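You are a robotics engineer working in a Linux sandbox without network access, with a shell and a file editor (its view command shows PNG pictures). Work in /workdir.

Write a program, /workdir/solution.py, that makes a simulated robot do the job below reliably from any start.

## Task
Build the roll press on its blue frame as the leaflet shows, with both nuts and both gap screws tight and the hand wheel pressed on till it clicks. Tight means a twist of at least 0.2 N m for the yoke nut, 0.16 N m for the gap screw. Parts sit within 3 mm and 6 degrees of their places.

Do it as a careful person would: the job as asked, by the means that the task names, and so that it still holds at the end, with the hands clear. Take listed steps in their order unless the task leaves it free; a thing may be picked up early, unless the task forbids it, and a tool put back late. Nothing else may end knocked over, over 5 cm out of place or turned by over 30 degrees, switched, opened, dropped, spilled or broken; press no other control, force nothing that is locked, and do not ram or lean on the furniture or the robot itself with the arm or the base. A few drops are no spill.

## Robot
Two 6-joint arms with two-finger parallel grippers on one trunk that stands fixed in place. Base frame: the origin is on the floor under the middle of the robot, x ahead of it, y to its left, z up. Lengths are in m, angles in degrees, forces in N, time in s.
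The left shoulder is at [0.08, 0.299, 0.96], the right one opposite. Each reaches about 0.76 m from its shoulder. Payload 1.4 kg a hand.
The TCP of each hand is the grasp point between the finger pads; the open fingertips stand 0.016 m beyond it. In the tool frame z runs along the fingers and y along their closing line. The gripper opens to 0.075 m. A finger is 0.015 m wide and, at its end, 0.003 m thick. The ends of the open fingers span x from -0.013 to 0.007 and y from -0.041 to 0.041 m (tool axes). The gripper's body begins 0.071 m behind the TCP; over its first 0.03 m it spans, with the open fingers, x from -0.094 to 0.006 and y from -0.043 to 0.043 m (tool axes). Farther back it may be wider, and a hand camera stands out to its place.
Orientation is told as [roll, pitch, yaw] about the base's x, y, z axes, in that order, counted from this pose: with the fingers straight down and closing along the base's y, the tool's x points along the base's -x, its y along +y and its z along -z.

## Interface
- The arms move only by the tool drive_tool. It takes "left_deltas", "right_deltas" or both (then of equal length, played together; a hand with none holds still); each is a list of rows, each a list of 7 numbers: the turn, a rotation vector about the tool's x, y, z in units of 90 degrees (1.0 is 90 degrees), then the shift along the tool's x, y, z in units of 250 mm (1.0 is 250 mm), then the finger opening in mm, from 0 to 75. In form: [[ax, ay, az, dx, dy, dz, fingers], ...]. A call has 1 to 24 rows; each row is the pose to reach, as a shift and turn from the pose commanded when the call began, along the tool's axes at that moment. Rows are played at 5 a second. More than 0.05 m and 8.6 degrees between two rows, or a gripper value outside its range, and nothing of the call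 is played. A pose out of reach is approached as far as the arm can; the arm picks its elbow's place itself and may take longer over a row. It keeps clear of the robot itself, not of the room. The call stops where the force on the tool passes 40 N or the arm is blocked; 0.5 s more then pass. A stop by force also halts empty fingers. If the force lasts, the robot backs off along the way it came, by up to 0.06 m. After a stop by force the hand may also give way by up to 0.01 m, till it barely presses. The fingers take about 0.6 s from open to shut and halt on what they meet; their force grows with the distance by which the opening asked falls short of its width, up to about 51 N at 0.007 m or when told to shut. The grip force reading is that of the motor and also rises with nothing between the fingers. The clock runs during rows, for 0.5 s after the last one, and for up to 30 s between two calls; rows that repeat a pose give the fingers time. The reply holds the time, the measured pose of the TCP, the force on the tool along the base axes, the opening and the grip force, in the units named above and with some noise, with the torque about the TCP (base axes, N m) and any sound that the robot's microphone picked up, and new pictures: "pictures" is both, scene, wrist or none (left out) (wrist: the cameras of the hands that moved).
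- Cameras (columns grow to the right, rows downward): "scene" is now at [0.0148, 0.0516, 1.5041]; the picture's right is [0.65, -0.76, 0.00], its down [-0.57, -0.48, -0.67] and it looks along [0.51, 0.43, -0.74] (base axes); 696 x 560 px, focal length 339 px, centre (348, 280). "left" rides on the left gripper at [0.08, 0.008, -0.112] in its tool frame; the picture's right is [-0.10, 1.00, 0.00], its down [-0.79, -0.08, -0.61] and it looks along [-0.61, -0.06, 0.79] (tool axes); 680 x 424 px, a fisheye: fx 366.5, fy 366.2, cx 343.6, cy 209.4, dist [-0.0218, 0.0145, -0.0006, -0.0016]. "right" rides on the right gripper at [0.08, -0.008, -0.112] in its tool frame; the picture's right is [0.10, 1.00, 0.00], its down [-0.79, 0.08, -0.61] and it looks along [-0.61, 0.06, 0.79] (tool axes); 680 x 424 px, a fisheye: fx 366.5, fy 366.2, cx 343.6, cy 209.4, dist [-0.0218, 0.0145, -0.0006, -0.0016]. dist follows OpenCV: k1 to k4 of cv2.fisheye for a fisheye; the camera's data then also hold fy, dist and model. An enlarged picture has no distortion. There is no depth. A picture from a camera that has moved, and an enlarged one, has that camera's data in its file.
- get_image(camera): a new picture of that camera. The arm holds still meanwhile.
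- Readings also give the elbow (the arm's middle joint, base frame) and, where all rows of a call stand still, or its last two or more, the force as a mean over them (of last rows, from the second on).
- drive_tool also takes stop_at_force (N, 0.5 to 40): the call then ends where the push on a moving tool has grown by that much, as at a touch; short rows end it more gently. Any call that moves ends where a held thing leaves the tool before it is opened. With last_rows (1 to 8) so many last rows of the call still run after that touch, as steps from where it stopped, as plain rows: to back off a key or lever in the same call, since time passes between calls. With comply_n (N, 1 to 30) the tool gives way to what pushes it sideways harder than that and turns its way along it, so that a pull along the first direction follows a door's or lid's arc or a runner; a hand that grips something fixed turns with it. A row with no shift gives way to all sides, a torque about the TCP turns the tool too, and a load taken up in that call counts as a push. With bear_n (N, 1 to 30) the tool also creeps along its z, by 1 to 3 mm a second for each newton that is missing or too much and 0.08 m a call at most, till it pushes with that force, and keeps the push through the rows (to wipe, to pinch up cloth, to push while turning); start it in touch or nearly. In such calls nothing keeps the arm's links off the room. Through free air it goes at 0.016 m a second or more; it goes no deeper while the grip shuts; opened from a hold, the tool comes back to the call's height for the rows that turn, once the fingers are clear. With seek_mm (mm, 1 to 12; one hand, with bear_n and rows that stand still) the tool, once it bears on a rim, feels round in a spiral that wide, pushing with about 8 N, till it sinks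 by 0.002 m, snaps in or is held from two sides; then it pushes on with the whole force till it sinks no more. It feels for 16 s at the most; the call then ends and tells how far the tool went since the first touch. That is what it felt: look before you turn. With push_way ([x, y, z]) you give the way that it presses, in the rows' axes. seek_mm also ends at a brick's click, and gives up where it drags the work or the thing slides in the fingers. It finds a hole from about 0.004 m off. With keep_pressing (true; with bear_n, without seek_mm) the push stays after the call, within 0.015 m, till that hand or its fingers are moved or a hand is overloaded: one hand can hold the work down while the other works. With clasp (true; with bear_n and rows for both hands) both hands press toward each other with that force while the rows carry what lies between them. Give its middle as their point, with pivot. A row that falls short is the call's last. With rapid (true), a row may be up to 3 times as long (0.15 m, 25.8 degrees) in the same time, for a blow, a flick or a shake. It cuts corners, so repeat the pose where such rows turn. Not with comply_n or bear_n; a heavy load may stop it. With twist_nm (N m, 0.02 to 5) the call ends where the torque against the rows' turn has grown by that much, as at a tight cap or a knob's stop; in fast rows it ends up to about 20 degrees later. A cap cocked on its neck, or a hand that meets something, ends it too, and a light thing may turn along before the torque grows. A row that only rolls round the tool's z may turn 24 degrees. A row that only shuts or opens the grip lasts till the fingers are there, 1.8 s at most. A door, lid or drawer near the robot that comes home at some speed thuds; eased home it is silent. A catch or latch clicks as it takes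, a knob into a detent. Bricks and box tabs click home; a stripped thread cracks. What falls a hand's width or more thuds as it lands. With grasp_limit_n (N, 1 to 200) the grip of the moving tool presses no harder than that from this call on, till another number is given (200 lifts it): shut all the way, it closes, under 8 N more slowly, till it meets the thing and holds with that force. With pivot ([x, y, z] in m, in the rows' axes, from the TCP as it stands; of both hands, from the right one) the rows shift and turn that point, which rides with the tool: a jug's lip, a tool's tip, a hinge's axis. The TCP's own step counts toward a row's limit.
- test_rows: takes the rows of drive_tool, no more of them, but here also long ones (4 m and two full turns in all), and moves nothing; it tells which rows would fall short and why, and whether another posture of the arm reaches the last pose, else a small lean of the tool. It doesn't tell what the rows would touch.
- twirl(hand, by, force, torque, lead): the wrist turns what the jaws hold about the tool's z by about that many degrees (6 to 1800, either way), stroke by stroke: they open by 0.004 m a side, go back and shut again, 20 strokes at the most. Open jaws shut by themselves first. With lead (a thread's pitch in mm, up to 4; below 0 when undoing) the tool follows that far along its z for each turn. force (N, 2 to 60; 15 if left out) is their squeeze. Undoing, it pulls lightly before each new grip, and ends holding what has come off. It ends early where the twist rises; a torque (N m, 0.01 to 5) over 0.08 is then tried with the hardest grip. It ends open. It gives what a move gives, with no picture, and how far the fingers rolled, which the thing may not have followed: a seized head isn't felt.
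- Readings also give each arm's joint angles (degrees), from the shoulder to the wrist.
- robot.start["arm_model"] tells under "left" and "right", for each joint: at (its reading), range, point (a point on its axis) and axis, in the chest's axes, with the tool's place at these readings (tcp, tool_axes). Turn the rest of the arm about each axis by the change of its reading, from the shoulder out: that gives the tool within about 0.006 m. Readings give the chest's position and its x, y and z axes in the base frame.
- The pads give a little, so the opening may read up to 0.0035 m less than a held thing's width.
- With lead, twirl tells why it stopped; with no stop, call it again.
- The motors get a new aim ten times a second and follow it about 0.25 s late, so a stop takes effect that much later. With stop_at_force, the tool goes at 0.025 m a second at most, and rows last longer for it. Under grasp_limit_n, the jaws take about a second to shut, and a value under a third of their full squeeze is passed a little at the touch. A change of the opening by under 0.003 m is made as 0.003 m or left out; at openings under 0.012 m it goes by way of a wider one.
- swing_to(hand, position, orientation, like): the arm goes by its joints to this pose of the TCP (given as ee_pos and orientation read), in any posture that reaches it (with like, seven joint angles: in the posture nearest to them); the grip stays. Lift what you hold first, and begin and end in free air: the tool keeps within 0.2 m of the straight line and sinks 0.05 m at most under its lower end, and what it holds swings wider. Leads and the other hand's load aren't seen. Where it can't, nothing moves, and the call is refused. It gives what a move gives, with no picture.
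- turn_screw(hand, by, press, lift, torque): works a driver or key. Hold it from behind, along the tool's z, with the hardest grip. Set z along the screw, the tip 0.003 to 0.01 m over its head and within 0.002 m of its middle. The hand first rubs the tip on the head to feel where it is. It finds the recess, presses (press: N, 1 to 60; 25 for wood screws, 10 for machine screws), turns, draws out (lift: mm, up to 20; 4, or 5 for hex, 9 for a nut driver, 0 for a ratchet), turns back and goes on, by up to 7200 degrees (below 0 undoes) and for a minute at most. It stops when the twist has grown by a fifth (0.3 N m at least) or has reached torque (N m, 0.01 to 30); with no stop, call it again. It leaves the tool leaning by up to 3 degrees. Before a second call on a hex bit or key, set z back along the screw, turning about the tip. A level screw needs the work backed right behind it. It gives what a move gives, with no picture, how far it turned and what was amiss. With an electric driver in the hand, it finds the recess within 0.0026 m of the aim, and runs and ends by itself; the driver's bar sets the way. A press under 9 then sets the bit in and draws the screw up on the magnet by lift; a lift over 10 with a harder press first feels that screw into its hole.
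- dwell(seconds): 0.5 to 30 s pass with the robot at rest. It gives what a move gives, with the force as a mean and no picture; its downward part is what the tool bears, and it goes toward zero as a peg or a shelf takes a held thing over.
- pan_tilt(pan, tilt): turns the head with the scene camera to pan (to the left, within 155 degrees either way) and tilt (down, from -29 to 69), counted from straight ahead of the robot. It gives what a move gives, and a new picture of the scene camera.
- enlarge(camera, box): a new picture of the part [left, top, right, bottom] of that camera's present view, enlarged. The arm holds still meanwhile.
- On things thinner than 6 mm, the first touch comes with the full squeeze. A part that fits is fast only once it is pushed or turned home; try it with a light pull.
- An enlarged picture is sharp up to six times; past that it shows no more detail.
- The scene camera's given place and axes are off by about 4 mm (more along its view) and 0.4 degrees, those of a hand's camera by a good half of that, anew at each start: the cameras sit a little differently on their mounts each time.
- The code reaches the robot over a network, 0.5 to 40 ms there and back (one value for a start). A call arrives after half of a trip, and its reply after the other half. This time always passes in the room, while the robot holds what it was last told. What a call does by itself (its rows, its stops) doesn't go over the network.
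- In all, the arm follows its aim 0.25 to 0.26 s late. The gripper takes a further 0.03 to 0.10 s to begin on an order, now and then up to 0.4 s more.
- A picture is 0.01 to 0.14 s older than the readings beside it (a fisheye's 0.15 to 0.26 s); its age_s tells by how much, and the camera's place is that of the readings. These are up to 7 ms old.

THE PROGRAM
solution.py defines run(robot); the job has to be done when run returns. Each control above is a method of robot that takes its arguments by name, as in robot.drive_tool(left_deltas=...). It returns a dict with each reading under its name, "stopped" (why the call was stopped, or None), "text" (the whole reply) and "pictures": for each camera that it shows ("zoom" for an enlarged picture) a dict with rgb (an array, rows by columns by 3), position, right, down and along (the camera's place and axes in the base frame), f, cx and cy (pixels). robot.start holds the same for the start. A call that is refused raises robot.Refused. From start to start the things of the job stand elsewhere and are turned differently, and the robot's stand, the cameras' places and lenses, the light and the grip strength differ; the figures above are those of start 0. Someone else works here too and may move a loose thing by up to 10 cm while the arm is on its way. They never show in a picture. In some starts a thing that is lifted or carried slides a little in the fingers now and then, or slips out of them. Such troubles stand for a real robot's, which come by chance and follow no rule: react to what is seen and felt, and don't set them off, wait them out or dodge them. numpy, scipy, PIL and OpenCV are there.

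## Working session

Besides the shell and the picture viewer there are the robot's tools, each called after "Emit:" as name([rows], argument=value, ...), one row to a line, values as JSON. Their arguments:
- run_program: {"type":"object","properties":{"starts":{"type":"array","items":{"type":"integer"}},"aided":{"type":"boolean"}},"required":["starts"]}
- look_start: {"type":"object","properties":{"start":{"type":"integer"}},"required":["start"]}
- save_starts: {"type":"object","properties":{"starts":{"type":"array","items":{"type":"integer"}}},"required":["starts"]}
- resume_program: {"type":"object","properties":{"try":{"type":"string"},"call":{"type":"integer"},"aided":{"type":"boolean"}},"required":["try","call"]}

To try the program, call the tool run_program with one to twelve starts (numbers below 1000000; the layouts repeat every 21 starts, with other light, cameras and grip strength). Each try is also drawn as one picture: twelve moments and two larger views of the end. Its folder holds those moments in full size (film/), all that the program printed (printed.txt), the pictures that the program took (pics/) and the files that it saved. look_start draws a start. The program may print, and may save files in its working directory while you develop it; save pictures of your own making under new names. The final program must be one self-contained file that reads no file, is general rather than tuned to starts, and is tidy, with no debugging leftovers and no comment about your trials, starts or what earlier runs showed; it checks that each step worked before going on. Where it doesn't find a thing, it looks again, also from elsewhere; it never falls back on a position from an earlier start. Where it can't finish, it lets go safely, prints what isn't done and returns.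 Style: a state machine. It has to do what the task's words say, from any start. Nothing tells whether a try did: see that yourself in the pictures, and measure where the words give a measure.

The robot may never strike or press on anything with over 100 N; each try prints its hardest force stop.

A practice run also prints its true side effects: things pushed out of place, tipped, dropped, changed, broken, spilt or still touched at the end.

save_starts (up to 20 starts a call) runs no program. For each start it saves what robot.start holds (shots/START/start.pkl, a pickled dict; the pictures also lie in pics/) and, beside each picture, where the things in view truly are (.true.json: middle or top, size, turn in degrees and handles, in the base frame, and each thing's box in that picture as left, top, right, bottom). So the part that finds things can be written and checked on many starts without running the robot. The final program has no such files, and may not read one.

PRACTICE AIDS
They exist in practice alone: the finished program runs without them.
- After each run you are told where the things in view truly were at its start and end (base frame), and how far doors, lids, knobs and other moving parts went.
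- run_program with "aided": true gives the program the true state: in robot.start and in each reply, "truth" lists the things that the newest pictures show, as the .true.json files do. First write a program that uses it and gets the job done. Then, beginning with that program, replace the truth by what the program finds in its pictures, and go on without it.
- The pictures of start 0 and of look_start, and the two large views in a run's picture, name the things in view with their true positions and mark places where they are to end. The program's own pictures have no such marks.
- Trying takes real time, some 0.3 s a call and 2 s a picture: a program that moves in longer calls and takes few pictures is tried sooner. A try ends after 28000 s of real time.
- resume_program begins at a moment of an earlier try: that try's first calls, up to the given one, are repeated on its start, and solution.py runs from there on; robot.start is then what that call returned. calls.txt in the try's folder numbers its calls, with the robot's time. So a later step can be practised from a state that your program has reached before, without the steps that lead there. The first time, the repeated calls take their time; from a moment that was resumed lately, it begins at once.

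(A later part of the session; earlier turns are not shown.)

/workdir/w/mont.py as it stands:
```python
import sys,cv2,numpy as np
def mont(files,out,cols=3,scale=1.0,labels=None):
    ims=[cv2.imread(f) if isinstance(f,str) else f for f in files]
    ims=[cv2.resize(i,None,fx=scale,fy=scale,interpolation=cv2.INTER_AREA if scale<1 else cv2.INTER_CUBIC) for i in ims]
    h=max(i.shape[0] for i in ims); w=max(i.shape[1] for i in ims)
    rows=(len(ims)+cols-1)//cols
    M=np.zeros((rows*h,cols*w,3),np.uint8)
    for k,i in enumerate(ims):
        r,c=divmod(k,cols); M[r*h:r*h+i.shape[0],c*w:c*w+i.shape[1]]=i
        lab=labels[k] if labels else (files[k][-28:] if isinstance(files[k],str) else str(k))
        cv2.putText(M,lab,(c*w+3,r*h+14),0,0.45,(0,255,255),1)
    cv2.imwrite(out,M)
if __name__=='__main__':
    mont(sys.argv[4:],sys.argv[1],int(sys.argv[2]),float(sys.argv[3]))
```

```bash
cd /workdir && cat src/a_geom.py src/b_shape.py src/c_models.py
```

```text
import cv2
import numpy as np
from scipy.spatial.transform import Rotation

MM = 0.001
DEG = np.pi / 180
EX, EY, EZ = np.eye(3)


# ---------------------------------------------------------------- poses

def unit(v):
    v = np.asarray(v, float)
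    return v / np.maximum(np.linalg.norm(v, axis=-1, keepdims=True), 1e-12)


def norm(v):
    return float(np.linalg.norm(v))


def rot(v):
    return cv2.Rodrigues(np.array(v, float))[0]


def rotvec(R):
    return Rotation.from_matrix(R).as_rotvec()


def pose(p=(0, 0, 0), R=None):
    T = np.eye(4)
    T[:3, 3] = p
    if R is not None:
        T[:3, :3] = R
    return T


def inv(T):
    return pose(-T[:3, :3].T @ T[:3, 3], T[:3, :3].T)


def apply(T, P):
    return np.asarray(P, float) @ T[:3, :3].T + T[:3, 3]


def step_pose(T, d):
    """T moved by the shift d[:3] and the turn d[3:], both in its own axes."""
    return T @ pose(d[:3], rot(d[3:]))


def pose_step(A, B):
    """The step that takes A to B."""
    D = inv(A) @ B
    return np.r_[D[:3, 3], rotvec(D[:3, :3])]


def blend(A, B, s):
    return step_pose(A, s * pose_step(A, B))


def shifted(T, v):
    return pose(v) @ T


def turned(T, point, turn):
    """T turned by the rotation vector `turn` about a line through `point`."""
    return pose(point, rot(turn)) @ pose(-np.asarray(point)) @ T


def heading(T):
    return float(np.arctan2(T[1, 0] - T[0, 1], T[0, 0] + T[1, 1]))


def wrap(a, period=2 * np.pi):
    return (a + period / 2) % period - period / 2


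def skew(v):
    return np.array([[0, -v[2], v[1]], [v[2], 0, -v[0]], [-v[1], v[0], 0.0]])
# ---------------------------------------------------------------- shapes

COLOURS = ["blue", "bronze", "yellow", "red", "white", "black", "green", "steel"]
FREE = -1  # owner of an edge that is kept although it lies on a solid: the rim of a hole


class Shape:
    """A union of convex solids, given in mm, with sample points on their edges."""

    def __init__(self, spacing):
        self.spacing = spacing
        self.solids = []
        self.rows = []
        self.corners = []

    def _count(self, length):
        return max(1, int(length / self.spacing + 0.513))

    def _sample(self, P, T, n1, n2, radius, colour, tube=0, owner=None):
        """Edge points between two faces, or (tube) points on the axis of a cylinder, for one of its sides."""
        n = len(P)
        full = [np.broadcast_to(np.asarray(a, float), (n, 3)) for a in (P, T, n1, n2)]
        tail = [radius, COLOURS.index(colour), tube, len(self.solids) if owner is None else owner]
        self.rows.append(np.hstack(full + [np.broadcast_to(tail, (n, 4))]))

    def edge(self, a, b, n1, n2, radius, colour, owner=None):
        a, b = np.asarray(a, float), np.asarray(b, float)
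        length = norm(b - a)
        along = (b - a) / length
        trim = min(0.2 * length, 0.5 + radius)
        n = self._count(length)
        s = trim + (length - 2 * trim) * (np.arange(n) + 0.5) / n
        inward = radius * (n1 + n2) / (1 + n1 @ n2)
        self._sample(a + s[:, None] * along - inward, along, n1, n2, radius, colour, 0, owner)

    def hull(self, low, high, colour, radius=0.0, edges=True):
        """The convex solid between two polygons whose corners correspond."""
        low, high = np.asarray(low, float), np.asarray(high, float)
        middle = (low.mean(0) + high.mean(0)) / 2
        n = len(low)

        def face(a, b, c):
            normal = unit(np.cross(b - a, c - a))
            return normal if normal @ (a - middle) > 0 else -normal

        caps = [face(*low[:3]), face(*high[:3])]
        sides = [face(low[i], low[(i + 1) % n], high[i]) for i in range(n)]
        for i in range(n if edges else 0):
            j = (i + 1) % n
            self.edge(low[i], low[j], caps[0], sides[i], radius, colour)
            self.edge(high[i], high[j], caps[1], sides[i], radius, colour)
            self.edge(low[i], high[i], sides[i - 1], sides[i], radius, colour)
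        normals = np.array(caps + sides)
        corners = np.vstack([low, high])
        self.solids.append((normals, (corners @ normals.T).max(0)))
        self.corners.append(corners)

    def prism(self, outline, z0, z1, colour, radius=0.0, edges=True, axes=(0, 1, 2)):
        ends = []
        for z in (z0, z1):
            P = np.zeros((len(outline), 3))
            P[:, list(axes)] = np.c_[outline, np.full(len(outline), z)]
            ends.append(P)
        self.hull(*ends, colour, radius, edges)

    def box(self, x, y, z, colour, radius=0.0, edges=True):
        outline = [(x[0], y[0]), (x[1], y[0]), (x[1], y[1]), (x[0], y[1])]
        self.prism(outline, min(z), max(z), colour, radius, edges)

    def ring(self, centre, axis, r, cap, side, colour, arc=(0, 360), owner=None):
        """A circular edge between faces whose normals are given as (outward, axial)."""
        axis = np.asarray(axis, float)
        u = np.roll(np.abs(axis), 1)
        v = np.cross(np.abs(axis), u)
        n = max(6, self._count(1.3 * r * (arc[1] - arc[0]) * DEG))
        a = (arc[0] + (arc[1] - arc[0]) * (np.arange(n) + 0.5) / n)[:, None] * DEG
        out = np.cos(a) * u + np.sin(a) * v
        normals = [unit(k[0] * out + k[1] * axis) for k in (cap, side)]
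        self._sample(centre + r * out, np.cross(axis, out), *normals, 0.0, colour, 0, owner)

    def rod(self, base, axis, length, r, colour, chamfer=(0, 0), edges=True):
        """A cylinder from `base` along one of the axes, with chamfered ends."""
        base, axis = np.asarray(base, float), np.asarray(axis, float)
        if edges:
            for at, c, sign in ((0, chamfer[0], -1), (length, chamfer[1], 1)):
                self.ring(base + at * axis, axis, r - c, (0, sign), (1, sign * (c > 0)), colour)
                if c > 0:
                    self.ring(base + (at - sign * c) * axis, axis, r, (1, sign), (1, 0), colour)
            n = self._count(length)
            s = chamfer[0] + (length - sum(chamfer)) * (np.arange(n) + 0.5) / n
            for side in (-1, 1):
                self._sample(base + s[:, None] * axis, axis, axis, axis, r, colour, side)
        u = np.roll(np.abs(axis), 1)
        a = np.arange(12)[:, None] * 30 * DEG
        rim = (r - 0.3 * max(chamfer)) * (np.cos(a) * u + np.sin(a) * np.cross(axis, u))
        self.hull(base + rim, base + length * axis + rim, colour, edges=False)

    def star(self, base, axis, length, r, notch, lobes, colour):
        """A disc with a zigzag rim."""
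        base, axis = np.asarray(base, float), np.asarray(axis, float)
        u = np.roll(np.abs(axis), 1)
        k = np.arange(2 * lobes)[:, None]
        rim = (r - notch * (k % 2)) * (np.cos(k * np.pi / lobes) * u + np.sin(k * np.pi / lobes) * np.cross(axis, u))
        sides = unit(np.cross(np.roll(rim, -1, 0) - rim, axis))
        for i, (a, b) in enumerate(zip(base + rim, base + np.roll(rim, -1, 0))):
            self.edge(a, b, -axis, sides[i], 0, colour, FREE)
            self.edge(a + length * axis, b + length * axis, axis, sides[i], 0, colour, FREE)
            if i % 2 == 0:
                self.edge(a, a + length * axis, sides[i - 1], sides[i], 0, colour, FREE)
        core = rim[::2] * (1 - 0.8 * notch / r)
        self.hull(base + core, base + length * axis + core, colour, edges=False)

    def done(self):
        """Convert to metres and drop the samples that lie on or in another solid."""
        self.normals = np.vstack([n for n, _ in self.solids])
        self.offsets = np.concatenate([d for _, d in self.solids]) * MM
        self.first = np.cumsum([0] + [len(d) for _, d in self.solids[:-1]])
        self.corners = [c * MM for c in self.corners]
        self.cloud = np.vstack(self.corners)
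        self.middle = (self.cloud.min(0) + self.cloud.max(0)) / 2
        self.size = np.linalg.norm(self.cloud - self.middle, axis=1).max()
        rows = np.vstack(self.rows) if self.rows else np.zeros((0, 16))
        rows[:, :3] *= MM
        rows[:, 12] *= MM
        depth = self.depths(rows[:, :3] + rows[:, 12:13] * unit(rows[:, 6:9] + rows[:, 9:12]) * (rows[:, 14:15] == 0))
        own = rows[:, 15].astype(int)[:, None] == np.arange(len(self.solids))
        rows = rows[(np.where(own, 1, depth).min(1) > 0.11 * MM) | (rows[:, 14] != 0) | (rows[:, 15] == FREE)]
        self.P, self.T, self.n1, self.n2 = (rows[:, i:i + 3] for i in (0, 3, 6, 9))
        self.radius, self.colour, self.tube = rows[:, 12], rows[:, 13].astype(int), rows[:, 14]
        return self

    def depths(self, P):
        """For each point and solid: about how far outside the point lies (below 0: inside)."""
        if len(P) == 0:
            return np.zeros((0, len(self.solids)))
        return np.maximum.reduceat(P @ self.normals.T - self.offsets, self.first, axis=1)

    def crossings(self, eye, P, grow):
        """Where the rays from `eye` (0) through the points (1) enter each solid; inf if they miss."""
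        slope = (P - eye) @ self.normals.T
        room = self.offsets + grow - self.normals @ eye
        t = room / np.where(np.abs(slope) < 1e-12, 1e-12, slope)
        enter = np.maximum.reduceat(np.where(slope < 0, t, 0), self.first, axis=1)
        leave = np.minimum.reduceat(np.where(slope < 0, np.inf, t), self.first, axis=1)
        return np.where(enter < leave, enter, np.inf)

    def hides(self, eye, P, grow):
        return self.crossings(eye, P, grow).min(1) < 1

    def outline(self, eye):
        """The edge points seen from `eye`: place, tangent, outward normal, colour, and whether on a contour."""
        view = unit(eye - self.P)
        f1, f2 = (self.n1 * view).sum(1), (self.n2 * view).sum(1)
        tube = self.tube != 0
        contour = tube | ((f1 > 0) != (f2 > 0))
        crease = ~tube & (f1 > 0.12) & (f2 > 0.12)
        side = unit(np.cross(self.T, view))
        sign = np.where(tube, self.tube, np.sign((side * (self.n1 + self.n2)).sum(1)))
        side *= sign[:, None]
        toward = eye - self.P
        toward -= self.T * (toward * self.T).sum(1)[:, None]
        lean = np.clip(self.radius / np.maximum(np.linalg.norm(toward, axis=1), 1e-6), 0, 1)[:, None]
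        out = np.where(contour[:, None], side * np.sqrt(1 - lean ** 2) + unit(toward) * lean, unit(self.n1 + self.n2))
        P = self.P + self.radius[:, None] * out
        index = np.flatnonzero(contour | crease)
        probe = P[index] + 0.45 * MM * out[index] + 0.3 * MM * view[index]
        probe += (0.45 * self.radius[index] * ~tube[index])[:, None] * out[index]
        index = index[~self.hides(eye, probe, -0.1 * MM)]
        return P[index], self.T[index], side[index], self.colour[index], contour[index], index
# ---------------------------------------------------------------- the press and its parts
# Frame axes: x from its front to its back, y toward the gears, z up from the bench. Sizes in mm.

STAND_Y, STUD_X, BLOCK_X = 66.0, 25.7, 46.0
SILL_TOP, POST_TOP, STUD_TOP, PIN_TOP, BLOCK_TOP, PEG_TOP = 31.0, 105.0, 127.0, 115.5, 35.2, 45.0
HALF_HIGH, DOUBLE_HIGH, YOKE_HIGH, NUT_HIGH, SCREW_HIGH, KNOB_FOOT = 17.8, 34.3, 12.0, 18.0, 53.0, 39.3
SHAFT_END, HUB_END = 102.0, 32.8


def mirrored(a, b):
    return [(a, b), (-b, -a)]


def polygon(n, r, centre=(0, 0)):
    a = np.arange(n) * 2 * np.pi / n
    return np.c_[np.cos(a), np.sin(a)] * r + centre


def frame_shape():
    s = Shape(2.5)
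    s.box((-69.4, 69.4), (-104.7, 104.7), (0, 12.3), "blue", 1.5)
    for y in mirrored(57.1, 74.9):
        s.box((-35.8, 35.8), y, (12.3, SILL_TOP), "blue", 1.8)
        for x in mirrored(15.7, 35.8):
            s.box(x, y, (SILL_TOP, POST_TOP), "blue", 1.8)
    for x in mirrored(35.9, 56.1):
        s.box(x, (-22, 22), (12.3, BLOCK_TOP), "blue", 2.5)
    for i in (-1, 1):
        for j in (-1, 1):
            top, chamfer = (PIN_TOP, 1.5) if i == j else (STUD_TOP, 1.0)
            s.rod((i * STUD_X, j * STAND_Y, POST_TOP), EZ, top - POST_TOP, 3.88, "steel", (0, chamfer))
            s.rod((i * BLOCK_X, j * 11, BLOCK_TOP), EZ, PEG_TOP - BLOCK_TOP, 2.95, "steel", (0, 1))
            s.prism(polygon(6, 7, (i * 58, j * 93)), 12.3, 18.5, "steel")
    return s.done()


def bearing_shape(high, groove_up, groove_down):
    s = Shape(1.2)
    a, w, g = 15.0, 12.6, 7.4
    s.box((-g, g), (-w, w), (g * groove_down, high - g * groove_up), "bronze", edges=False)
    for x in mirrored(g, a):
        s.box(x, (-w, w), (0, high), "bronze", edges=False)
    for z, up, grooved, arc in ((high, 1, groove_up, (100, 260)), (0, -1, groove_down, (-80, 80))):
        for i in (-1, 1):
            s.edge((i * a, -9.7, z), (i * a, 9.7, z), up * EZ, i * EX, 0, "bronze", FREE)
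            for x in mirrored(g, a) if grooved else [(-a, a)]:
                s.edge((x[0], i * w, z), (x[1], i * w, z), up * EZ, i * EY, 0, "bronze", FREE)
            if grooved:
                s.edge((i * g, -w, z), (i * g, w, z), up * EZ, -i * EX, 0, "bronze", FREE)
                s.ring(np.array([0, i * w, z]), EY, g, (0, i), (-1, 0), "bronze", arc, FREE)
    for x in mirrored(a, 19.6):
        for y in mirrored(9.7, w):
            s.box(x, y, (0, high), "bronze")
    return s.done()


def roll_shape(long_end):
    s = Shape(1.6)
    s.rod((0, -35, 0), EY, 70, 16.4, "steel")
    for i in (-1, 1):
        s.rod((0, i * 35, 0), i * EY, 17.7, 9, "steel")
        s.rod((0, i * 52.7, 0), i * EY, 28.3, 6.8, "steel")
    s.rod((0, 81, 0), EY, 9, 17.9, "black")
    if long_end:
        s.rod((0, -81, 0), -EY, SHAFT_END - 81, 6, "steel", (0, 1))
    return s.done()


def shaft_shape():
    s = Shape(1.0)
    s.rod((0, -86, 0), -EY, SHAFT_END - 86, 6, "steel", (0, 1))
    return s.done()


def yoke_shape():
    s = Shape(1.8)
    x, c = 35.9, 3.2
    for a, b in mirrored(54, 78):
        outline = [(-x, a + c), (c - x, a), (x - c, a), (x, a + c), (x, b - c), (x - c, b), (c - x, b), (-x, b - c)]
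        s.prism(outline, 0, YOKE_HIGH, "yellow", 0.8)
        for hole in (-STUD_X, 0, STUD_X):
            s.ring(np.array([hole, (a + b) / 2, YOKE_HIGH - 1.5]), EZ, 4.6, (0, 1), (-1, 0), "yellow", owner=FREE)
    s.box((-12.1, 12.1), (-54, 54), (0, YOKE_HIGH), "yellow", 0.8)
    return s.done()


def nut_shape():
    s = Shape(1.0)
    s.rod((0, 0, 0), EZ, 6.5, 7.3, "bronze")
    s.rod((0, 0, 6.5), EZ, NUT_HIGH - 6.5, 11.6, "bronze")
    s.ring(np.array([0, 0, NUT_HIGH]), EZ, 4.5, (0, 1), (-1, 0), "bronze", owner=FREE)
    return s.done()


def screw_shape():
    s = Shape(1.2)
    s.rod((0, 0, 0), EZ, KNOB_FOOT, 3.9, "steel", (0.8, 0))
    s.star((0, 0, KNOB_FOOT), EZ, SCREW_HIGH - KNOB_FOOT, 15.6, 1.65, 12, "red")
    return s.done()


def table_shape():
    s = Shape(1.5)
    s.box((-10, 10), (-20, 20), (0, 27.8), "white", 0.1)
    s.box((-20.9, 20.9), (-27, 27), (27.8, 30.8), "white", 0.2)
    for y in mirrored(24, 27):
        s.box((-20.9, 20.9), y, (30.8, 36.8), "white", 0.2)
    return s.done()


def wheel_shape():
    s = Shape(1.5)
    s.star((0, 0, 0), EY, 14, 31.2, 3, 14, "black")
    s.rod((0, 14, 0), EY, HUB_END - 14, 12, "black")
    s.rod((0, 0, 0), -EY, 1.6, 10, "steel")
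    return s.done()


def block_shape(*boxes):
    s = Shape(3.0)
    for box in boxes:
        s.box(*box, "green", edges=False)
    return s.done()


FRAME, SHAFT = frame_shape(), shaft_shape()
SHAPES = {"lower half": bearing_shape(HALF_HIGH, True, False), "upper half": bearing_shape(HALF_HIGH, False, True),
          "double": bearing_shape(DOUBLE_HIGH, True, True), "lower roll": roll_shape(False),
          "upper roll": roll_shape(True), "yoke": yoke_shape(), "nut": nut_shape(), "screw": screw_shape(),
          "table": table_shape(), "wheel": wheel_shape()}
# The green stands, about the spot on the bench under the part that they hold.
RACK = block_shape(((-36, 36), (-55, 55), (0, 5)), *[((-36, 36), y, (5, 23)) for y in mirrored(38, 50)],
                   *[(x, y, (23, 35)) for x in mirrored(10, 36) for y in mirrored(38, 50)])
STANDS = {"lower roll": RACK, "upper roll": RACK, "screw": block_shape(((-19, 19), (-19, 19), (0, 26))),
          "wheel": block_shape(((-28, 28), (-20, 34), (0, 4)), ((-27, 27), (-7, 21), (4, 18)))}

# Cross sections of a finger in tool axes: z, x from and to, inner and outer face beyond the half opening.
FINGER = [(16, -5, 7, 0, 3), (0, -20, 7, 0.4, 7), (-20, -39, 8, 1.2, 18), (-38, -58, 9, 2, 31), (-53, -95, 9, 3, 31)]


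def hand_shape(hand, opening, with_camera=True):
    """The gripper in tool axes, for an opening in m."""
    s = Shape(3.0)
    h = opening / MM / 2
    for i in (-1, 1):
        cuts = [[(x, i * (h + y), z) for x, y in ((x0, y0), (x1, y0), (x1, y1), (x0, y1))] for z, x0, x1, y0, y1 in FINGER]
        for a, b in zip(cuts, cuts[1:]):
            s.hull(a, b, "black", edges=False)
    wide = max(46, h + 31)
    s.box((-95, 9), (-wide, wide), (-66, -53), "black", edges=False)
    s.box((-95, 9), (-46, 46), (-88, -66), "black", edges=False)
    s.box((-93, -15), (-29, 29), (-150, -88), "black", edges=False)
    s.box((-82, -6), (-38, 38), (-215, -150), "black", edges=False)
    if with_camera:
        y = 7.5 * SIDE[hand]
        s.box((-15, 75), (y - 5, y + 5), (-129, -119), "black", edges=False)
        s.prism(polygon(4, 16, (83, -124)), y - 12, y + 12, "black", edges=False, axes=(0, 2, 1))
    return s.done()
```

```bash
cd /workdir && cat src/d_vision.py src/e_arm.py src/g_find.py
```

```text
# ---------------------------------------------------------------- pictures

class View:
    """A picture with its camera; `T` is the camera's pose in whatever frame the caller works in."""

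    def __init__(self, picture, T=None):
        self.rgb = np.ascontiguousarray(picture["rgb"])
        axes = np.array([picture[k] for k in ("right", "down", "along")], float).T
        self.told = pose(picture["position"], Rotation.from_matrix(axes).as_matrix())
        self.T = self.told if T is None else T
        self.f = np.array([picture["f"], picture.get("fy", picture["f"])], float)
        self.centre = np.array([picture["cx"], picture["cy"]], float) - 0.5
        self.dist = picture.get("dist")
        self.extent = np.array(self.rgb.shape[1::-1])
        self.cache = {}

    def at(self, T):
        other = View.__new__(View)
        other.__dict__.update(self.__dict__, T=T)
        return other

    def project(self, P):
        C = apply(inv(self.T), P)
        if self.dist is None:
            return C[..., :2] / np.maximum(C[..., 2:], 1e-3) * self.f + self.centre
        r = np.maximum(np.linalg.norm(C[..., :2], axis=-1, keepdims=True), 1e-9)
        a = np.arctan2(r, C[..., 2:])
        bent = a * np.polyval(np.r_[np.asarray(self.dist)[::-1], 1], np.minimum(a, 1.4) ** 2)
        return C[..., :2] / r * bent * self.f + self.centre

    def rays(self, uv):
        xy = (np.asarray(uv, float) - self.centre) / self.f
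        if self.dist is None:
            return unit(np.concatenate([xy, np.ones_like(xy[..., :1])], -1)) @ self.T[:3, :3].T
        bent = np.maximum(np.linalg.norm(xy, axis=-1, keepdims=True), 1e-9)
        a = bent
        for _ in range(5):
            a = bent / np.polyval(np.r_[np.asarray(self.dist)[::-1], 1], a ** 2)
        return np.concatenate([xy / bent * np.sin(a), np.cos(a)], -1) @ self.T[:3, :3].T

    def on_level(self, uv, z):
        d = self.rays(uv)
        return self.T[:3, 3] + d * (z - self.T[2, 3]) / np.minimum(d[..., 2:], -1e-3)

    def inside(self, uv, margin=0):
        return ((uv >= margin) & (uv <= self.extent - 1 - margin)).all(-1)

    def smooth(self, blur):
        if blur not in self.cache:
            self.cache[blur] = cv2.GaussianBlur(self.rgb.astype(np.float32), (0, 0), blur)
        return self.cache[blur]


def sample(image, uv):
    flat = uv.reshape(len(uv), -1, 2).astype(np.float32)
    values = cv2.remap(image, flat, None, cv2.INTER_LINEAR, borderMode=cv2.BORDER_REPLICATE)
    return values.reshape(uv.shape[:-1] + image.shape[2:])


def ramp(x, low, high):
    return np.clip((x - low) / (high - low), 0, 1)


def likeness(rgb, colour):
    """How much each pixel looks like the named material, from 0 to 1."""
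    r, g, b = np.moveaxis(rgb, -1, 0)
    total = r + g + b + 20
    if colour == "blue":
        return ramp((b - 0.65 * r - 0.35 * g) / total, 0.09, 0.17)
    if colour == "bronze":
        return ramp((r - b) / total, 0.09, 0.17) * ramp(g / (r + 5), 0.33, 0.43)
    if colour == "yellow":
        return ramp((g - b) / total, 0.13, 0.23) * ramp((r - g) / total, -0.04, 0.0)
    if colour == "red":
        return ramp((r - 1.7 * g) / total, 0.03, 0.13) * ramp((g - b) / total, 0.14, 0.09)
    if colour == "green":
        return ramp((g - 0.75 * r - 0.25 * b) / total, 0.05, 0.1) * ramp((g - b) / total, -0.01, 0.02)
    grey = ramp((np.maximum(np.maximum(r, g), b) - np.minimum(np.minimum(r, g), b)) / total, 0.16, 0.1)
    if colour == "grey":
        return grey
    if colour == "white":
        return grey * ramp(total, 200, 300)
    if colour == "black":
        return grey * ramp(total, 300, 200)
    return np.ones_like(total)


class Fit:
    """A fitted pose with its information matrix and the share of the outline that the pictures confirm."""

    def __init__(self, T, info, share=0.0, merit=0.0, count=0):
        self.T, self.info, self.share, self.merit, self.count = T, info, share, merit, count


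def seen_edges(shape, T, view, blockers):
    """The shape's outline in a picture: points, pixels, outward normals, colours, contour flags."""
    eye = view.T[:3, 3]
    P, along, side, colour, contour, index = shape.outline(apply(inv(T), eye))
    world = apply(T, P)
    uv = view.project(world)
    tangent = view.project(apply(T, P + 1e-4 * along)) - uv
    across = view.project(apply(T, P + 1e-4 * side)) - uv
    keep = view.inside(uv, 4) & (np.linalg.norm(tangent, axis=1) > 0.25 * np.linalg.norm(across, axis=1))
    for other, place, grow in blockers:
        if keep.any():
            back = inv(place)
            keep[keep] = ~other.hides(apply(back, eye), apply(back, world[keep]), grow)
    normal = unit(tangent[:, ::-1] * [1, -1])
    normal *= np.sign((normal * across).sum(1))[:, None]
    return P[keep], uv[keep], normal[keep], colour[keep], contour[keep], index[keep]


def edge_strength(view, uv, normal, colour, contour, reach):
    """The strength of a fitting edge at steps along each normal, and those steps in pixels."""
    pitch = max(0.5, reach / 12)
    steps = np.arange(-np.ceil(reach / pitch) - 4, np.ceil(reach / pitch) + 5) * pitch
    lanes = np.array([-1.5, 0, 1.5])[:, None, None] * max(1, pitch) * (normal[:, ::-1] * [1, -1])[:, None, None, :]
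    where = uv[:, None, None, :] + lanes + steps[:, None] * normal[:, None, None, :]
    profile = sample(view.smooth(0.7 if pitch < 1 else 1.5), where).mean(1)
    change = profile[:, 2:] - profile[:, :-2]
    grey = change.mean(-1, keepdims=True)
    level = profile[:, 1:-1].mean(-1) + 40
    strength = np.sqrt(3 * grey[..., 0] ** 2 + 4 * ((change - grey) ** 2).sum(-1)) / level / min(2 * pitch, 2.0)
    for c in np.unique(colour):
        rows = colour == c
        like = likeness(profile[rows], COLOURS[c])
        strength[rows, 3:-3] *= 0.1 + 0.9 * cv2.blur(like, (3, 1))[:, :-8]
    return strength[:, 3:-3], steps[4:-4]


def nearest_edges(view, uv, normal, colour, contour, reach):
    """For each point the offset of the likeliest edge along its normal, and a weight for it."""
    strength, steps = edge_strength(view, uv, normal, colour, contour, reach)
    mid = strength[:, 1:-1]
    peak = (mid >= strength[:, :-2]) & (mid > strength[:, 2:])
    merit = np.sqrt(mid) * peak * np.exp(-0.5 * (steps[1:-1] / (0.6 * reach)) ** 2)
    k = merit.argmax(1)
    rows = np.arange(len(k))
    a, b, c = (strength[rows, k + i] for i in range(3))
    offset = steps[k + 1] + (steps[1] - steps[0]) * np.clip(0.5 * (a - c) / np.minimum(a - 2 * b + c, -1e-9), -0.5, 0.5)
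    weight = ramp(b, 0.03, 0.16) * peak[rows, k] * np.where(contour, 1.0, 0.25)
    return offset, weight


def pixel_slopes(view, T, P, normal):
    """How the points move along their normals with a step of the pose."""
    uv = view.project(apply(T, P))
    J = np.stack([((view.project(apply(T, P + 1e-5 * e)) - uv) * normal).sum(1) * 1e5 for e in np.eye(3)], 1)
    return np.hstack([J, np.cross(P, J)])


def spread(shift_mm, turn_deg):
    """An information matrix from standard deviations."""
    return np.diag(np.r_[np.broadcast_to(shift_mm, 3) * MM, np.broadcast_to(turn_deg, 3) * DEG] ** -2.0)


def fit_pose(shape, T0, info0, views, blockers=(), reach=8.0, start=None):
    """Lay the shape's outline on the edges in the views, with the prior pose T0; reach is in pixels."""
    T = T0 if start is None else start
    reaches = [r for r in (32, 20, 13, 8, 5) if r < 0.8 * reach]
    for r in [reach] + reaches + [3.0, 2.5]:
        found = []
        for view in views:
            P, uv, normal, colour, contour, _ = seen_edges(shape, T, view, blockers)
            if len(P):
                offset, weight = nearest_edges(view, uv, normal, colour, contour, r)
                found.append((pixel_slopes(view, T, P, normal), offset, weight, contour))
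        if not found:
            return Fit(T0, info0)
        J, offset, weight, contour = (np.concatenate(x) for x in zip(*found))
        scale = max(0.6, r / 5)
        prior = pose_step(T0, T)
        d = np.zeros(6)
        for k in (2.5, 1.8, 1.3, 1.0, 1.0):
            w = weight / (1 + ((offset - J @ d) / (k * scale)) ** 2) ** 2 / (3 * scale) ** 2
            info = info0 + J.T @ (J * w[:, None])
            d = np.linalg.solve(info, J.T @ (w * offset) - info0 @ prior)
        T = step_pose(T, d)
    agree = np.minimum(weight * np.where(contour, 1, 4) * 1.5, 1) / (1 + ((offset - J @ d) / 1.0) ** 4)
    share = agree[contour].sum() / (contour.sum() + 5)
    return Fit(T, info, share, agree.sum() / (len(agree) + 10), int(agree[contour].sum()))


def coarse_maps(view, pitch):
    """The picture shrunk by `pitch`: its colours, and the direction and strength of its edges."""
    if ("coarse", pitch) not in view.cache:
        small = cv2.resize(view.smooth(0.7), None, fx=1 / pitch, fy=1 / pitch, interpolation=cv2.INTER_AREA)
        level = cv2.blur(small.mean(-1), (3, 3))[..., None] + 40
        gx, gy = (cv2.Sobel(small, cv2.CV_32F, i, 1 - i) / level for i in (1, 0))
        doubled = cv2.GaussianBlur(np.dstack([(gx * gx - gy * gy).sum(-1), 2 * (gx * gy).sum(-1)]), (0, 0), 0.7)
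        doubled /= np.linalg.norm(doubled, axis=-1, keepdims=True) + 0.15
        colours = np.dstack([likeness(small, colour) for colour in COLOURS])
        view.cache["coarse", pitch] = colours, doubled
    return view.cache["coarse", pitch]


def best_slide(view, things, blockers, reach, pitch, points=90):
    """The shift of the picture, in pixels, that lays the outlines of (shape, pose) best on its edges."""
    found = [seen_edges(shape, T, view, blockers) for shape, T in things]
    uv, normal, colour, contour = (np.concatenate([f[i] for f in found]) for i in (1, 2, 3, 4))
    if contour.sum() < 12:
        return np.zeros(2), 0.0
    pick = np.flatnonzero(contour)
    pick = pick[np.linspace(0, len(pick) - 1, min(points, len(pick))).astype(int)]
    pitch = max(1.0, round(2 * pitch) / 2)
    uv, normal, colour = (uv[pick] + 0.5) / pitch - 0.5, normal[pick], colour[pick, None]
    colours, doubled = coarse_maps(view, pitch)
    steps = np.arange(-int(reach / pitch), int(reach / pitch) + 1)
    grid = np.stack(np.meshgrid(steps, steps), -1).reshape(-1, 2)

    def cells(offset):
        at = np.rint(uv + offset * normal).astype(int)[:, None] + grid
        return np.clip(at[..., 1], 0, len(colours) - 1), np.clip(at[..., 0], 0, colours.shape[1] - 1)

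    wanted = np.c_[normal[:, 0] ** 2 - normal[:, 1] ** 2, 2 * normal[:, 0] * normal[:, 1]]
    edge = np.maximum((doubled[cells(0)] * wanted[:, None]).sum(-1), 0)
    inner, outer = (colours[cells(offset) + (colour,)] for offset in (-1.5, 2))
    merit = ((0.25 + 0.75 * inner) * edge * 0.7 + 0.3 * inner * (1 - outer)).mean(0)
    merit *= 1 - 0.05 * (grid ** 2).sum(1) / max(1, steps[-1] ** 2)
    return grid[merit.argmax()] * pitch, float(merit.max())


def slid(view, T, shift):
    """The pose T swung about the camera so that it appears shifted by so many pixels."""
    at = np.clip(view.project(T[:3, 3]), 0, view.extent)
    return turned(T, view.T[:3, 3], np.cross(view.rays(at), view.rays(at + shift)))
# ---------------------------------------------------------------- arm geometry

SIDE = {"left": 1, "right": -1}
JOINT_RANGE = np.array([[-148, 173], [-88, 118], [2, 175], [-88, 88], [2, 178], [-118, 118]]) * DEG
UPPER_ARM, FOREARM, FOREARM_BEND = 0.264, float(np.hypot(0.245, 0.06)), float(np.arctan2(0.06, 0.245))
TOOL_LEVEL = np.array([[0, 0, 1.0], [0, 1, 0], [-1, 0, 0]])
TOOL_DOWN = np.diag([-1.0, 1, -1])


def shoulder(hand):
    return np.array([0.06, 0.3 * SIDE[hand], 0.96])


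def links(hand, q):
    """The frames of the six joints and of the tool, and the joints' axes."""
    s = SIDE[hand]
    chain = [(shoulder(hand), -s * EZ, q[0]), ((0.02, 0, 0), EY, q[1]), ((0, 0, 0.264), EY, q[2] - np.pi / 2),
             ((0.245, 0, 0.06), EY, q[3]), ((0.074, 0, 0), s * EZ, q[4] - np.pi / 2), ((0, 0, 0), -s * EX, q[5])]
    T, frames, axes = np.eye(4), [], []
    for p, axis, angle in chain:
        T = T @ pose(p, rot(axis * angle))
        frames.append(T)
        axes.append(T[:3, :3] @ axis)
    return frames + [T @ pose((0.1663, 0, -0.044), TOOL_LEVEL)], np.array(axes)


def forward(hand, q):
    return links(hand, q)[0][-1]


def jacobian(hand, q):
    frames, axes = links(hand, q)
    arms = frames[-1][:3, 3] - np.array([f[:3, 3] for f in frames[:-1]])
    return np.hstack([np.cross(axes, arms), axes]).T


def inverse(hand, T):
    """The joint angles for a tool pose, and the distance from shoulder to wrist that it takes."""
    s = SIDE[hand]
    wrist = apply(T, (-0.044, 0, -0.1663)) - shoulder(hand)
    swing = np.arctan2(wrist[1], wrist[0])
    M = rot(-swing * EZ) @ T[:3, :3] @ TOOL_LEVEL.T
    pitch = np.arctan2(-M[2, 0], M[0, 0])
    u, v = np.hypot(*wrist[:2]) - 0.02 - 0.074 * np.cos(pitch), wrist[2] + 0.074 * np.sin(pitch)
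    span = float(np.hypot(u, v))
    inner = np.arccos(np.clip((UPPER_ARM ** 2 + FOREARM ** 2 - span ** 2) / (2 * UPPER_ARM * FOREARM), -1, 1))
    lift = np.arctan2(u, v) - np.arccos(np.clip((UPPER_ARM ** 2 + span ** 2 - FOREARM ** 2) / (2 * UPPER_ARM * span), -1, 1))
    elbow = np.pi - inner + FOREARM_BEND
    q = [-s * swing, lift, elbow, pitch - lift - elbow + np.pi / 2,
         np.pi / 2 + s * np.arcsin(np.clip(M[1, 0], -1, 1)), -s * np.arctan2(-M[1, 2], M[1, 1])]
    return np.array(q), span


def tool_axes(tilt, bearing):
    """Fingers leaning by `tilt` from straight down toward the direction `bearing`, closing level."""
    return rot(bearing * EZ) @ rot(-tilt * EY) @ TOOL_DOWN


def read_pose(reply, hand):
    R = Rotation.from_euler("xyz", reply[hand + "_orientation"], degrees=True).as_matrix()
    return pose(reply[hand + "_ee_pos"], R @ TOOL_DOWN)


def told_orientation(T):
    return Rotation.from_matrix(T[:3, :3] @ TOOL_DOWN).as_euler("xyz", degrees=True).tolist()


def read_joints(reply, hand):
    """The motor angles, sharpened by the finer readings of the tool's and the elbow's place."""
    told = np.delete(reply[hand + "_joint angles"], 2) * DEG
    T, q = read_pose(reply, hand), told.copy()
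    for _ in range(2):
        frames, axes = links(hand, q)
        elbow = np.zeros((3, 6))
        for j in range(2):
            elbow[:, j] = np.cross(axes[j], frames[2][:3, 3] - frames[j][:3, 3])
        J = jacobian(hand, q)
        A = np.vstack([J[:3] / (0.07 * MM), J[3:] / (0.04 * DEG), elbow / (0.4 * MM), np.eye(6) / (0.04 * DEG)])
        b = np.r_[(T[:3, 3] - frames[-1][:3, 3]) / (0.07 * MM), rotvec(T[:3, :3] @ frames[-1][:3, :3].T) / (0.04 * DEG),
                  (reply[hand + "_elbow"] - frames[2][:3, 3]) / (0.4 * MM), (told - q) / (0.04 * DEG)]
        q = q + np.linalg.lstsq(A, b, rcond=None)[0]
    return q
# ---------------------------------------------------------------- finding things on the bench

class Look:
    """How a part is recognised: the colour, place and size of its most striking patch, and how it lies."""

    def __init__(self, colour, patch, size, height, yaws, spins=(0,), sure=0.5):
        self.colour, self.patch, self.size, self.height = colour, np.array(patch) * MM, size * MM, height * MM
        self.yaws, self.spins, self.sure = np.array(yaws) * DEG, np.array(spins) * DEG, sure


HALF_TURN = range(-90, 90, 15)
LOOKS = {"lower half": Look("bronze", (0, 0, 9), 30, 0, HALF_TURN),
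         "upper half": Look("bronze", (0, 0, 9), 30, 0, HALF_TURN),
         "double": Look("bronze", (0, 0, 17), 30, 0, HALF_TURN),
         "nut": Look("bronze", (0, 0, 11), 30, 0, [0]),
         "yoke": Look("yellow", (0, 62, 6), 44, 0, range(0, 360, 5)),
         "screw": Look("red", (0, 0, 46), 28, 4, range(0, 30, 6)),
         "table": Look("white", (0, 0, 30), 44, 0, range(-90, 90, 10)),
         "wheel": Look("black", (0, 10, 0), 40, 36, range(0, 360, 10), (0, 6.4, 12.9, 19.3), 0.45),
         "lower roll": Look("black", (0, 85, 0), 22, 31, range(0, 360, 3), sure=0.35),
         "upper roll": Look("black", (0, 85, 0), 22, 31, range(0, 360, 3), sure=0.35)}
BENCH_AREA = np.array([[-0.27, -0.55], [0.28, 0.48]])


def scale_at(view, point):
    """Pixels per metre at a point."""
    return view.f[0] / norm(point - view.T[:3, 3])


def hidden(view, point, blockers):
    return any(shape.hides(apply(inv(T), view.T[:3, 3]), apply(inv(T), [point]), grow)[0] for shape, T, grow in blockers)


def footing(T):
    """The level pose on the bench under T, turned as its y axis is."""
    return pose((T[0, 3], T[1, 3], 0), rot(np.arctan2(-T[0, 1], T[1, 1]) * EZ))


def patches(view, colour, size, height):
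    """The places on the bench where a patch of this colour and size stands out in the picture."""
    cell = 2 * MM
    axes = [np.arange(BENCH_AREA[0, i], BENCH_AREA[1, i], cell) for i in range(2)]
    ground = np.stack(np.broadcast_arrays(axes[0][:, None], axes[1], height), -1)
    uv = view.project(ground)
    seen = view.inside(uv, 5)
    image = sample(view.smooth(1.5), uv)
    plain = likeness(image, "grey")
    if (seen & (plain > 0.5)).sum() < 200:
        return []
    light = np.log(image.mean(-1) + 15)
    light -= np.median(light[seen & (plain > 0.5)])
    mask = {"white": plain * ramp(light, 0.12, 0.3), "black": plain * ramp(light, -0.45, -0.85)}.get(colour, likeness(image, colour))

    def blurred(values, width):
        return cv2.GaussianBlur(values.astype(np.float32), (0, 0), width / cell)

    inner = blurred(mask, 0.3 * size)
    around = [np.roll(inner, np.rint(0.8 * size / cell * p).astype(int), (0, 1)) for p in polygon(12, 1)]
    merit = inner - np.max([np.minimum(a, b) for a, b in zip(around[:6], around[6:])], 0)
    bench = blurred(plain * (np.abs(light + 0.08) < 0.28), 0.03)
    peaks = (inner == cv2.dilate(inner, np.ones((7, 7)))) & (merit > 0.2) & (bench > 0.22) & seen
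    return ground[peaks]


def spill(view, shape, T, colour):
    """How much of the shape's colour lies right beside its silhouette."""
    outlines = [cv2.convexHull(view.project(apply(T, c)).astype(np.float32))[:, 0] for c in shape.corners]
    width = max(2, int(1.5 * MM * scale_at(view, T[:3, 3])))
    low = np.clip(np.vstack(outlines).min(0).astype(int) - 4 * width, 0, view.extent - 2)
    high = np.clip(np.vstack(outlines).max(0).astype(int) + 4 * width, low + 1, view.extent)
    mask = np.zeros((high - low)[::-1], np.uint8)
    for outline in outlines:
        cv2.fillConvexPoly(mask, np.rint(outline - low).astype(np.int32), 1)
    away = cv2.distanceTransform(1 - mask, cv2.DIST_L2, 3)
    beside = view.smooth(0.7)[low[1]:high[1], low[0]:high[0]][(away > width) & (away <= 3 * width)]
    return float(likeness(beside, colour).mean()) if len(beside) else 0.0


def grooved(view, T, height):
    """Whether the top of a bearing shows the lights and shades of a groove."""
    top = np.stack(np.broadcast_arrays(np.linspace(-11, 11, 23), np.array([[-6], [0], [6]]), height), -1) * MM
    light = sample(view.smooth(0.7), view.project(apply(T, top))).mean((0, 2)) + 15
    return light.max() > 1.3 * light.min()


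def match(view, kind, patch, blockers):
    """The best fit of one kind of part at a patch, or None."""
    shape, look = SHAPES[kind], LOOKS[kind]
    scale = scale_at(view, patch)
    centre = view.on_level(view.project(patch), look.height + look.patch[2])
    blockers = [b for b in blockers if norm((b[1][:3, 3] - centre)[:2]) < b[0].size + shape.size + 0.1]
    tries = []
    for yaw in look.yaws:
        T = pose(centre, rot(yaw * EZ)) @ pose(-look.patch)
        shift, merit = best_slide(view, [(shape, T)], blockers, 0.4 * look.size * scale, 1.3 * MM * scale)
        tries.append((merit, shifted(T, view.on_level(view.project(centre) + shift, centre[2]) - centre)))
    tries.sort(key=lambda t: -t[0])
    fits = []
    for merit, T in tries[:2]:
        stand = [(STANDS[kind], footing(T), 0)] if kind in STANDS else []
        for spin in look.spins if merit > 0.25 else []:
            prior = spread((5, 5, 1), (0.5, 10 if len(look.spins) > 1 else 0.5, 10))
            fit = fit_pose(shape, T @ pose(R=rot(spin * EY)), prior, [view], blockers + stand, max(5, 3 * MM * scale))
            if look.colour == "bronze":
                fit.merit -= 1.5 * spill(view, shape, fit.T, look.colour)
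            fits.append(fit)
    return max(fits, key=lambda fit: fit.merit, default=None)


def identify(view, kinds, patch, blockers):
    """Which of the kinds lies at a patch, with its fit; None if the picture shows none of them surely."""
    fits = [(kind, match(view, kind, patch, blockers)) for kind in kinds if kind != "upper roll"]
    kind, fit = max(fits, key=lambda f: f[1].merit if f[1] else 0)
    if fit is None or fit.merit < LOOKS[kind].sure:
        return None
    if kind in ("lower half", "upper half"):
        kind = "lower half" if grooved(view, fit.T, HALF_HIGH) else "upper half"
    if kind == "lower roll":
        tip = apply(fit.T, (0, -SHAFT_END * MM, 0))
        if hidden(view, tip, blockers) or not view.inside(view.project(tip), 8):
            return None
        if fit_pose(SHAFT, fit.T, spread(0.5, 0.2), [view], blockers, 3).share > 0.3:
            kind = "upper roll"
    return kind, fit


def detect(views, kinds, blockers, near=None):
    """The parts of these kinds that the pictures show on the bench, as (kind, fit), the surest first."""
    found = []
    for colour, size in sorted({(LOOKS[k].colour, LOOKS[k].size) for k in kinds}, key=lambda g: -g[1]):
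        rivals = [k for k in LOOKS if (LOOKS[k].colour, LOOKS[k].size) == (colour, size)]
        height = LOOKS[rivals[0]].height + LOOKS[rivals[0]].patch[2]
        seeds = [(view, p) for view in views for p in patches(view, colour, size, height)]
        seeds.sort(key=lambda s: np.abs(s[0].project(s[1]) / s[0].extent - 0.5).max())
        tried = []
        for view, patch in seeds:
            known = blockers + [(SHAPES[k], fit.T, 2 * MM) for k, fit in found]
            if sum(norm(patch - p) < 0.3 * size for p in tried) > 1 or hidden(view, patch, known):
                continue
            if near is None or norm((patch - near[0])[:2]) < near[1]:
                tried.append(patch)
                found += filter(None, [identify(view, rivals, patch, blockers)])
    return sorted([f for f in found if f[0] in kinds], key=lambda f: -f[1].merit)
```

```bash
cd /workdir && cat w/dev.py w/xlib.py w/t9.py && cat w/x13.py && ls runs && ls runs/013_start1 runs/013_start1/pics | head -60
```

```text
import glob,os,pickle,json,sys
for _f in sorted(glob.glob('/workdir/src/*.py')): exec(compile(open(_f).read(),_f,'exec'))
np.set_printoptions(precision=3,suppress=True,linewidth=170)
sys.path.insert(0,'/workdir/w')
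from mont import mont
def loadpic(f):
    f=f[:-4] if f.endswith('.png') else f
    p=pickle.load(open(f+'.pkl','rb')) if os.path.exists(f+'.pkl') else json.load(open(f+'.json'))
    p['rgb']=cv2.imread(f+'.png')[:,:,::-1].copy(); return p
def draw(view,items,flip=False,scale=1,crop=None,pad=25):
    im=cv2.resize(view.rgb[:,:,::-1],None,fx=scale,fy=scale,interpolation=cv2.INTER_CUBIC).copy(); allu=[]
    for sh,T in items:
        P,_,_,col,cont,_=sh.outline(apply(inv(T),view.T[:3,3]))
        u=(view.project(apply(T,P))+.5)*scale-.5; allu.append(u)
        for q,c in zip(u,cont):
            if np.abs(q).max()<5000: cv2.circle(im,(int(q[0]*16),int(q[1]*16)),10,(0,255,0) if c else (255,0,255),-1,cv2.LINE_AA,4)
    if crop:
        u=allu[0]; a=np.maximum(u.min(0)-pad,0).astype(int); b=(u.max(0)+pad).astype(int); im=im[a[1]:b[1],a[0]:b[0]]
    return im[::-1,::-1].copy() if flip else im
import pickle
LOG=[]
class X:
    def __init__(s,robot,hand): s.robot=robot; s.hand=hand; s.cmd=None; s.g=75
    def note(s,tag,r,**k):
        s.r=r; s.T=read_pose(r,s.hand)
        LOG.append(dict(tag=tag,hand=s.hand,cmd=s.cmd.copy(),T=s.T,r={a:b for a,b in r.items() if a!='pictures'},**k)); return r
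    def swing(s,T,tag='swing'):
        r=s.robot.swing_to(hand=s.hand,position=T[:3,3].tolist(),orientation=told_orientation(T)); s.cmd=T.copy(); return s.note(tag,r)
    def go(s,T,tag='go',g=None,step=.02,hold=0,**k):
        if g is not None: s.g=g
        d=pose_step(s.cmd,T); n=int(max(norm(d[:3])/step,norm(d[3:])/(6*DEG)))+1
        rows=[]
        for i in list(range(1,n+1))+[n]*hold:
            e=d*i/n; rows.append([*(e[3:]/(90*DEG)),*(e[:3]/.25),s.g])
        r=s.robot.drive_tool(**{s.hand+'_deltas':[[float(x) for x in w] for w in rows]},**k); s.cmd=T.copy(); return s.note(tag,r)
    def dwell(s,t,tag='dwell'): return s.note(tag,s.robot.dwell(seconds=t))
    def zoom(s,name,box):
        r=s.robot.enlarge(camera=s.hand,box=[int(b) for b in box]); save(name,r); s.note('pic',r,name=name) if s.hand+'_ee_pos' in r else LOG.append(dict(tag='pic',hand=s.hand,name=name,cmd=s.cmd.copy(),T=s.T,r=LOG[-1]['r']))
    def full(s,name):
        r=s.robot.get_image(camera=s.hand); save(name,r,s.hand); LOG.append(dict(tag='pic',hand=s.hand,name=name,cmd=s.cmd.copy(),T=s.T,r=LOG[-1]['r'])); return r
def save(name,r,cam='zoom'):
    cv2.imwrite(name+'.png',r['pictures'][cam]['rgb'][:,:,::-1])
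    p=r['pictures'][cam]; pickle.dump({k:v for k,v in p.items() if k!='rgb'},open(name+'.pkl','wb'))
def dump(): pickle.dump(LOG,open('log.pkl','wb'))
exec(open('/workdir/w/dev.py').read())
import time
F=pickle.load(open('w/frames.pkl','rb'))
NAMES={'lower roll':'lower roll','long-ended upper roll':'upper roll','press yoke':'yoke','double bearing':'double','feed table':'table','yoke nut':'nut','gap screw':'screw','hand wheel':'wheel'}
def tkind(t): return NAMES.get(t['name']) or ('lower half' if t['tilt']<90 else 'upper half')
def scene(s):
    d=f'runs/013_start{s}/'
    V=[View(loadpic(d+f'tile{k}')) for k in range(8)]
    T=F[s%21]; sh,m=best_slide(V[5],[(FRAME,T)],[],40,2); T=slid(V[5],T,sh)
    fit=fit_pose(FRAME,T,spread(10,(.5,.5,2)),[V[5],V[1],V[6],V[2]],[],8)
    return [v.at(inv(fit.T)@v.told) for v in V],fit,pickle.load(open(d+'truth.pkl','rb'))
if __name__=='__main__':
  for s in map(int,sys.argv[1:]):
    V,fit,truth=scene(s); t0=time.time()
    D=detect(V,list(LOOKS),[(FRAME,np.eye(4),1*MM)])
    print(s,'frame',round(fit.share,2),'time',round(time.time()-t0,1),len(D))
    out=[]; used=set(); nt=0
    for k,f in D:
        c=apply(F[s%21]@f.T,SHAPES[k].middle); FT=F[s%21]; m=[t for t in truth if norm(c[:2]-t['centre'][:2])<.02]
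        if m: used.add(id(m[0]))
        if (truth and not m) or (m and tkind(m[0])!=k) or "roll" in k or f.merit<.6 or 0 and tkind(m[0])!=k or "roll" in k or f.merit<.6: out.append(f"{k}:{f.merit:.2f}"+(('' if tkind(m[0])==k else '!WRONG ')+f"({norm(c-m[0]['centre'])*1000:.0f})" if m else f' ?{f.T[:2,3]}' if truth else ''))
    print('  ',', '.join(out),'| missing',[tkind(t) for t in truth if id(t) not in used])
def run(robot):
    try: main(robot)
    finally: dump()
BAND=np.array([.42,1.6,.6,1.05,.85,.72])*DEG
def main(robot):
    S=robot.start; B=S['head pan, tilt'][0]>25
    FT=pose((.41,.425,.74),rot(45*DEG*EZ)) if B else pose((.59,.01,.74))
    X_={h:X(robot,h) for h in ('left','right')}
    truth={}
    def tr(r):
        for t in r.get('truth',[]) or []: truth[tuple(t['centre'])]=t
    for h in X_:
        q=np.array([-(135 if B and h=='left' else 60),25,100,55,90,0])*DEG
        X_[h].swing(forward(h,q))
    r=robot.pan_tilt(pan=48 if B else 0,tilt=54); save('wide',r,'scene'); tr(r)
    v=View(r['pictures']['scene'])
    k=0
    for x in (-.125,.125):
        for y in (.33,.11,-.11,-.33):
            c=v.project(apply(FT,(x,y,0.01))); w=140 if x<0 else 125
            r=robot.enlarge(camera='scene',box=[int(c[0]-w/2),int(c[1]-w*.45),int(c[0]+w/2),int(c[1]+w*.45)]); save(f'tile{k}',r); k+=1; tr(r)
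    pickle.dump(list(truth.values()),open('truth.pkl','wb'))
    for h in (['left'] if B else ['left','right']):
        x=X_[h]; s=SIDE[h]; b=np.arctan2(*(FT[:3,3]-shoulder(h))[1::-1])
        for i,(tilt,db,dist,roll) in enumerate([(10,0,.30,0),(25,35,.24,0),(15,-40,.26,0)]):
            R=tool_axes(tilt*DEG,b+db*DEG); look=R@np.array([-.61,0,.79])
            T=pose(FT[:3,3]+[0,0,.06]-look*(dist+.06)-R@np.array([.08,0,-.112]),R)
            try: x.swing(T)
            except robot.Refused as e: print('refused',i,e); continue
            x.dwell(1.5); x.full(f'cal_{h}{i}'); x.zoom(f'calz_{h}{i}',(340-140,212-140,340+140,212+140))
        x.swing(forward(h,np.array([-60,25,100,55,90,0])*DEG))
    if B: return
    x=X_['left']; h='left'
    for tilt in (5,40):
        T=pose((.43,.52,.80),tool_axes(tilt*DEG,.5)); x.swing(T); x.go(T,g=0,hold=3)
        for dz in list(range(10,100,8)): x.go(shifted(T,(0,0,-dz*MM)),f'press{tilt}',hold=2)
        T1=x.cmd
        for d in (4,8,12,16,20,24): x.go(shifted(T1,rot(.5*EZ)@(0,d*MM,0)),f'side{tilt}',hold=2)
        x.go(T1)
        for dz in list(range(82,10,-12)): x.go(shifted(T,(0,0,-dz*MM)),f'unpress{tilt}',hold=2)
        x.go(shifted(T,(0,0,.05)))
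003_start1
004_start1
005_start1
006_start1
007_start1
008_start1
009_start1
010_start1
011_start1
011_start2
011_start3
012_start1
012_start2
013_start1
013_start2
013_start21
013_start25
013_start32
013_start47
013_start55
013_start70
013_start8
013_start9
runs/013_start1:
cal_left0.pkl
cal_left0.png
cal_left1.pkl
cal_left1.png
cal_left2.pkl
cal_left2.png
cal_right0.pkl
cal_right0.png
cal_right1.pkl
cal_right1.png
cal_right2.pkl
cal_right2.png
calls.txt
calz_left0.pkl
calz_left0.png
calz_left1.pkl
calz_left1.png
calz_left2.pkl
calz_left2.png
calz_right0.pkl
calz_right0.png
calz_right1.pkl
calz_right1.png
calz_right2.pkl
calz_right2.png
film
film.png
log.pkl
pics
printed.txt
solution.py
tile0.pkl
tile0.png
tile1.pkl
tile1.png
tile2.pkl
tile2.png
tile3.pkl
tile3.png
tile4.pkl
tile4.png
tile5.pkl
tile5.png
tile6.pkl
tile6.png
tile7.pkl
tile7.png
truth.pkl
wide.pkl
wide.png

runs/013_start1/pics:
000_left.json
000_left.png
000_right.json
000_right.png
000_scene.json
000_scene.png
003_scene.json
```

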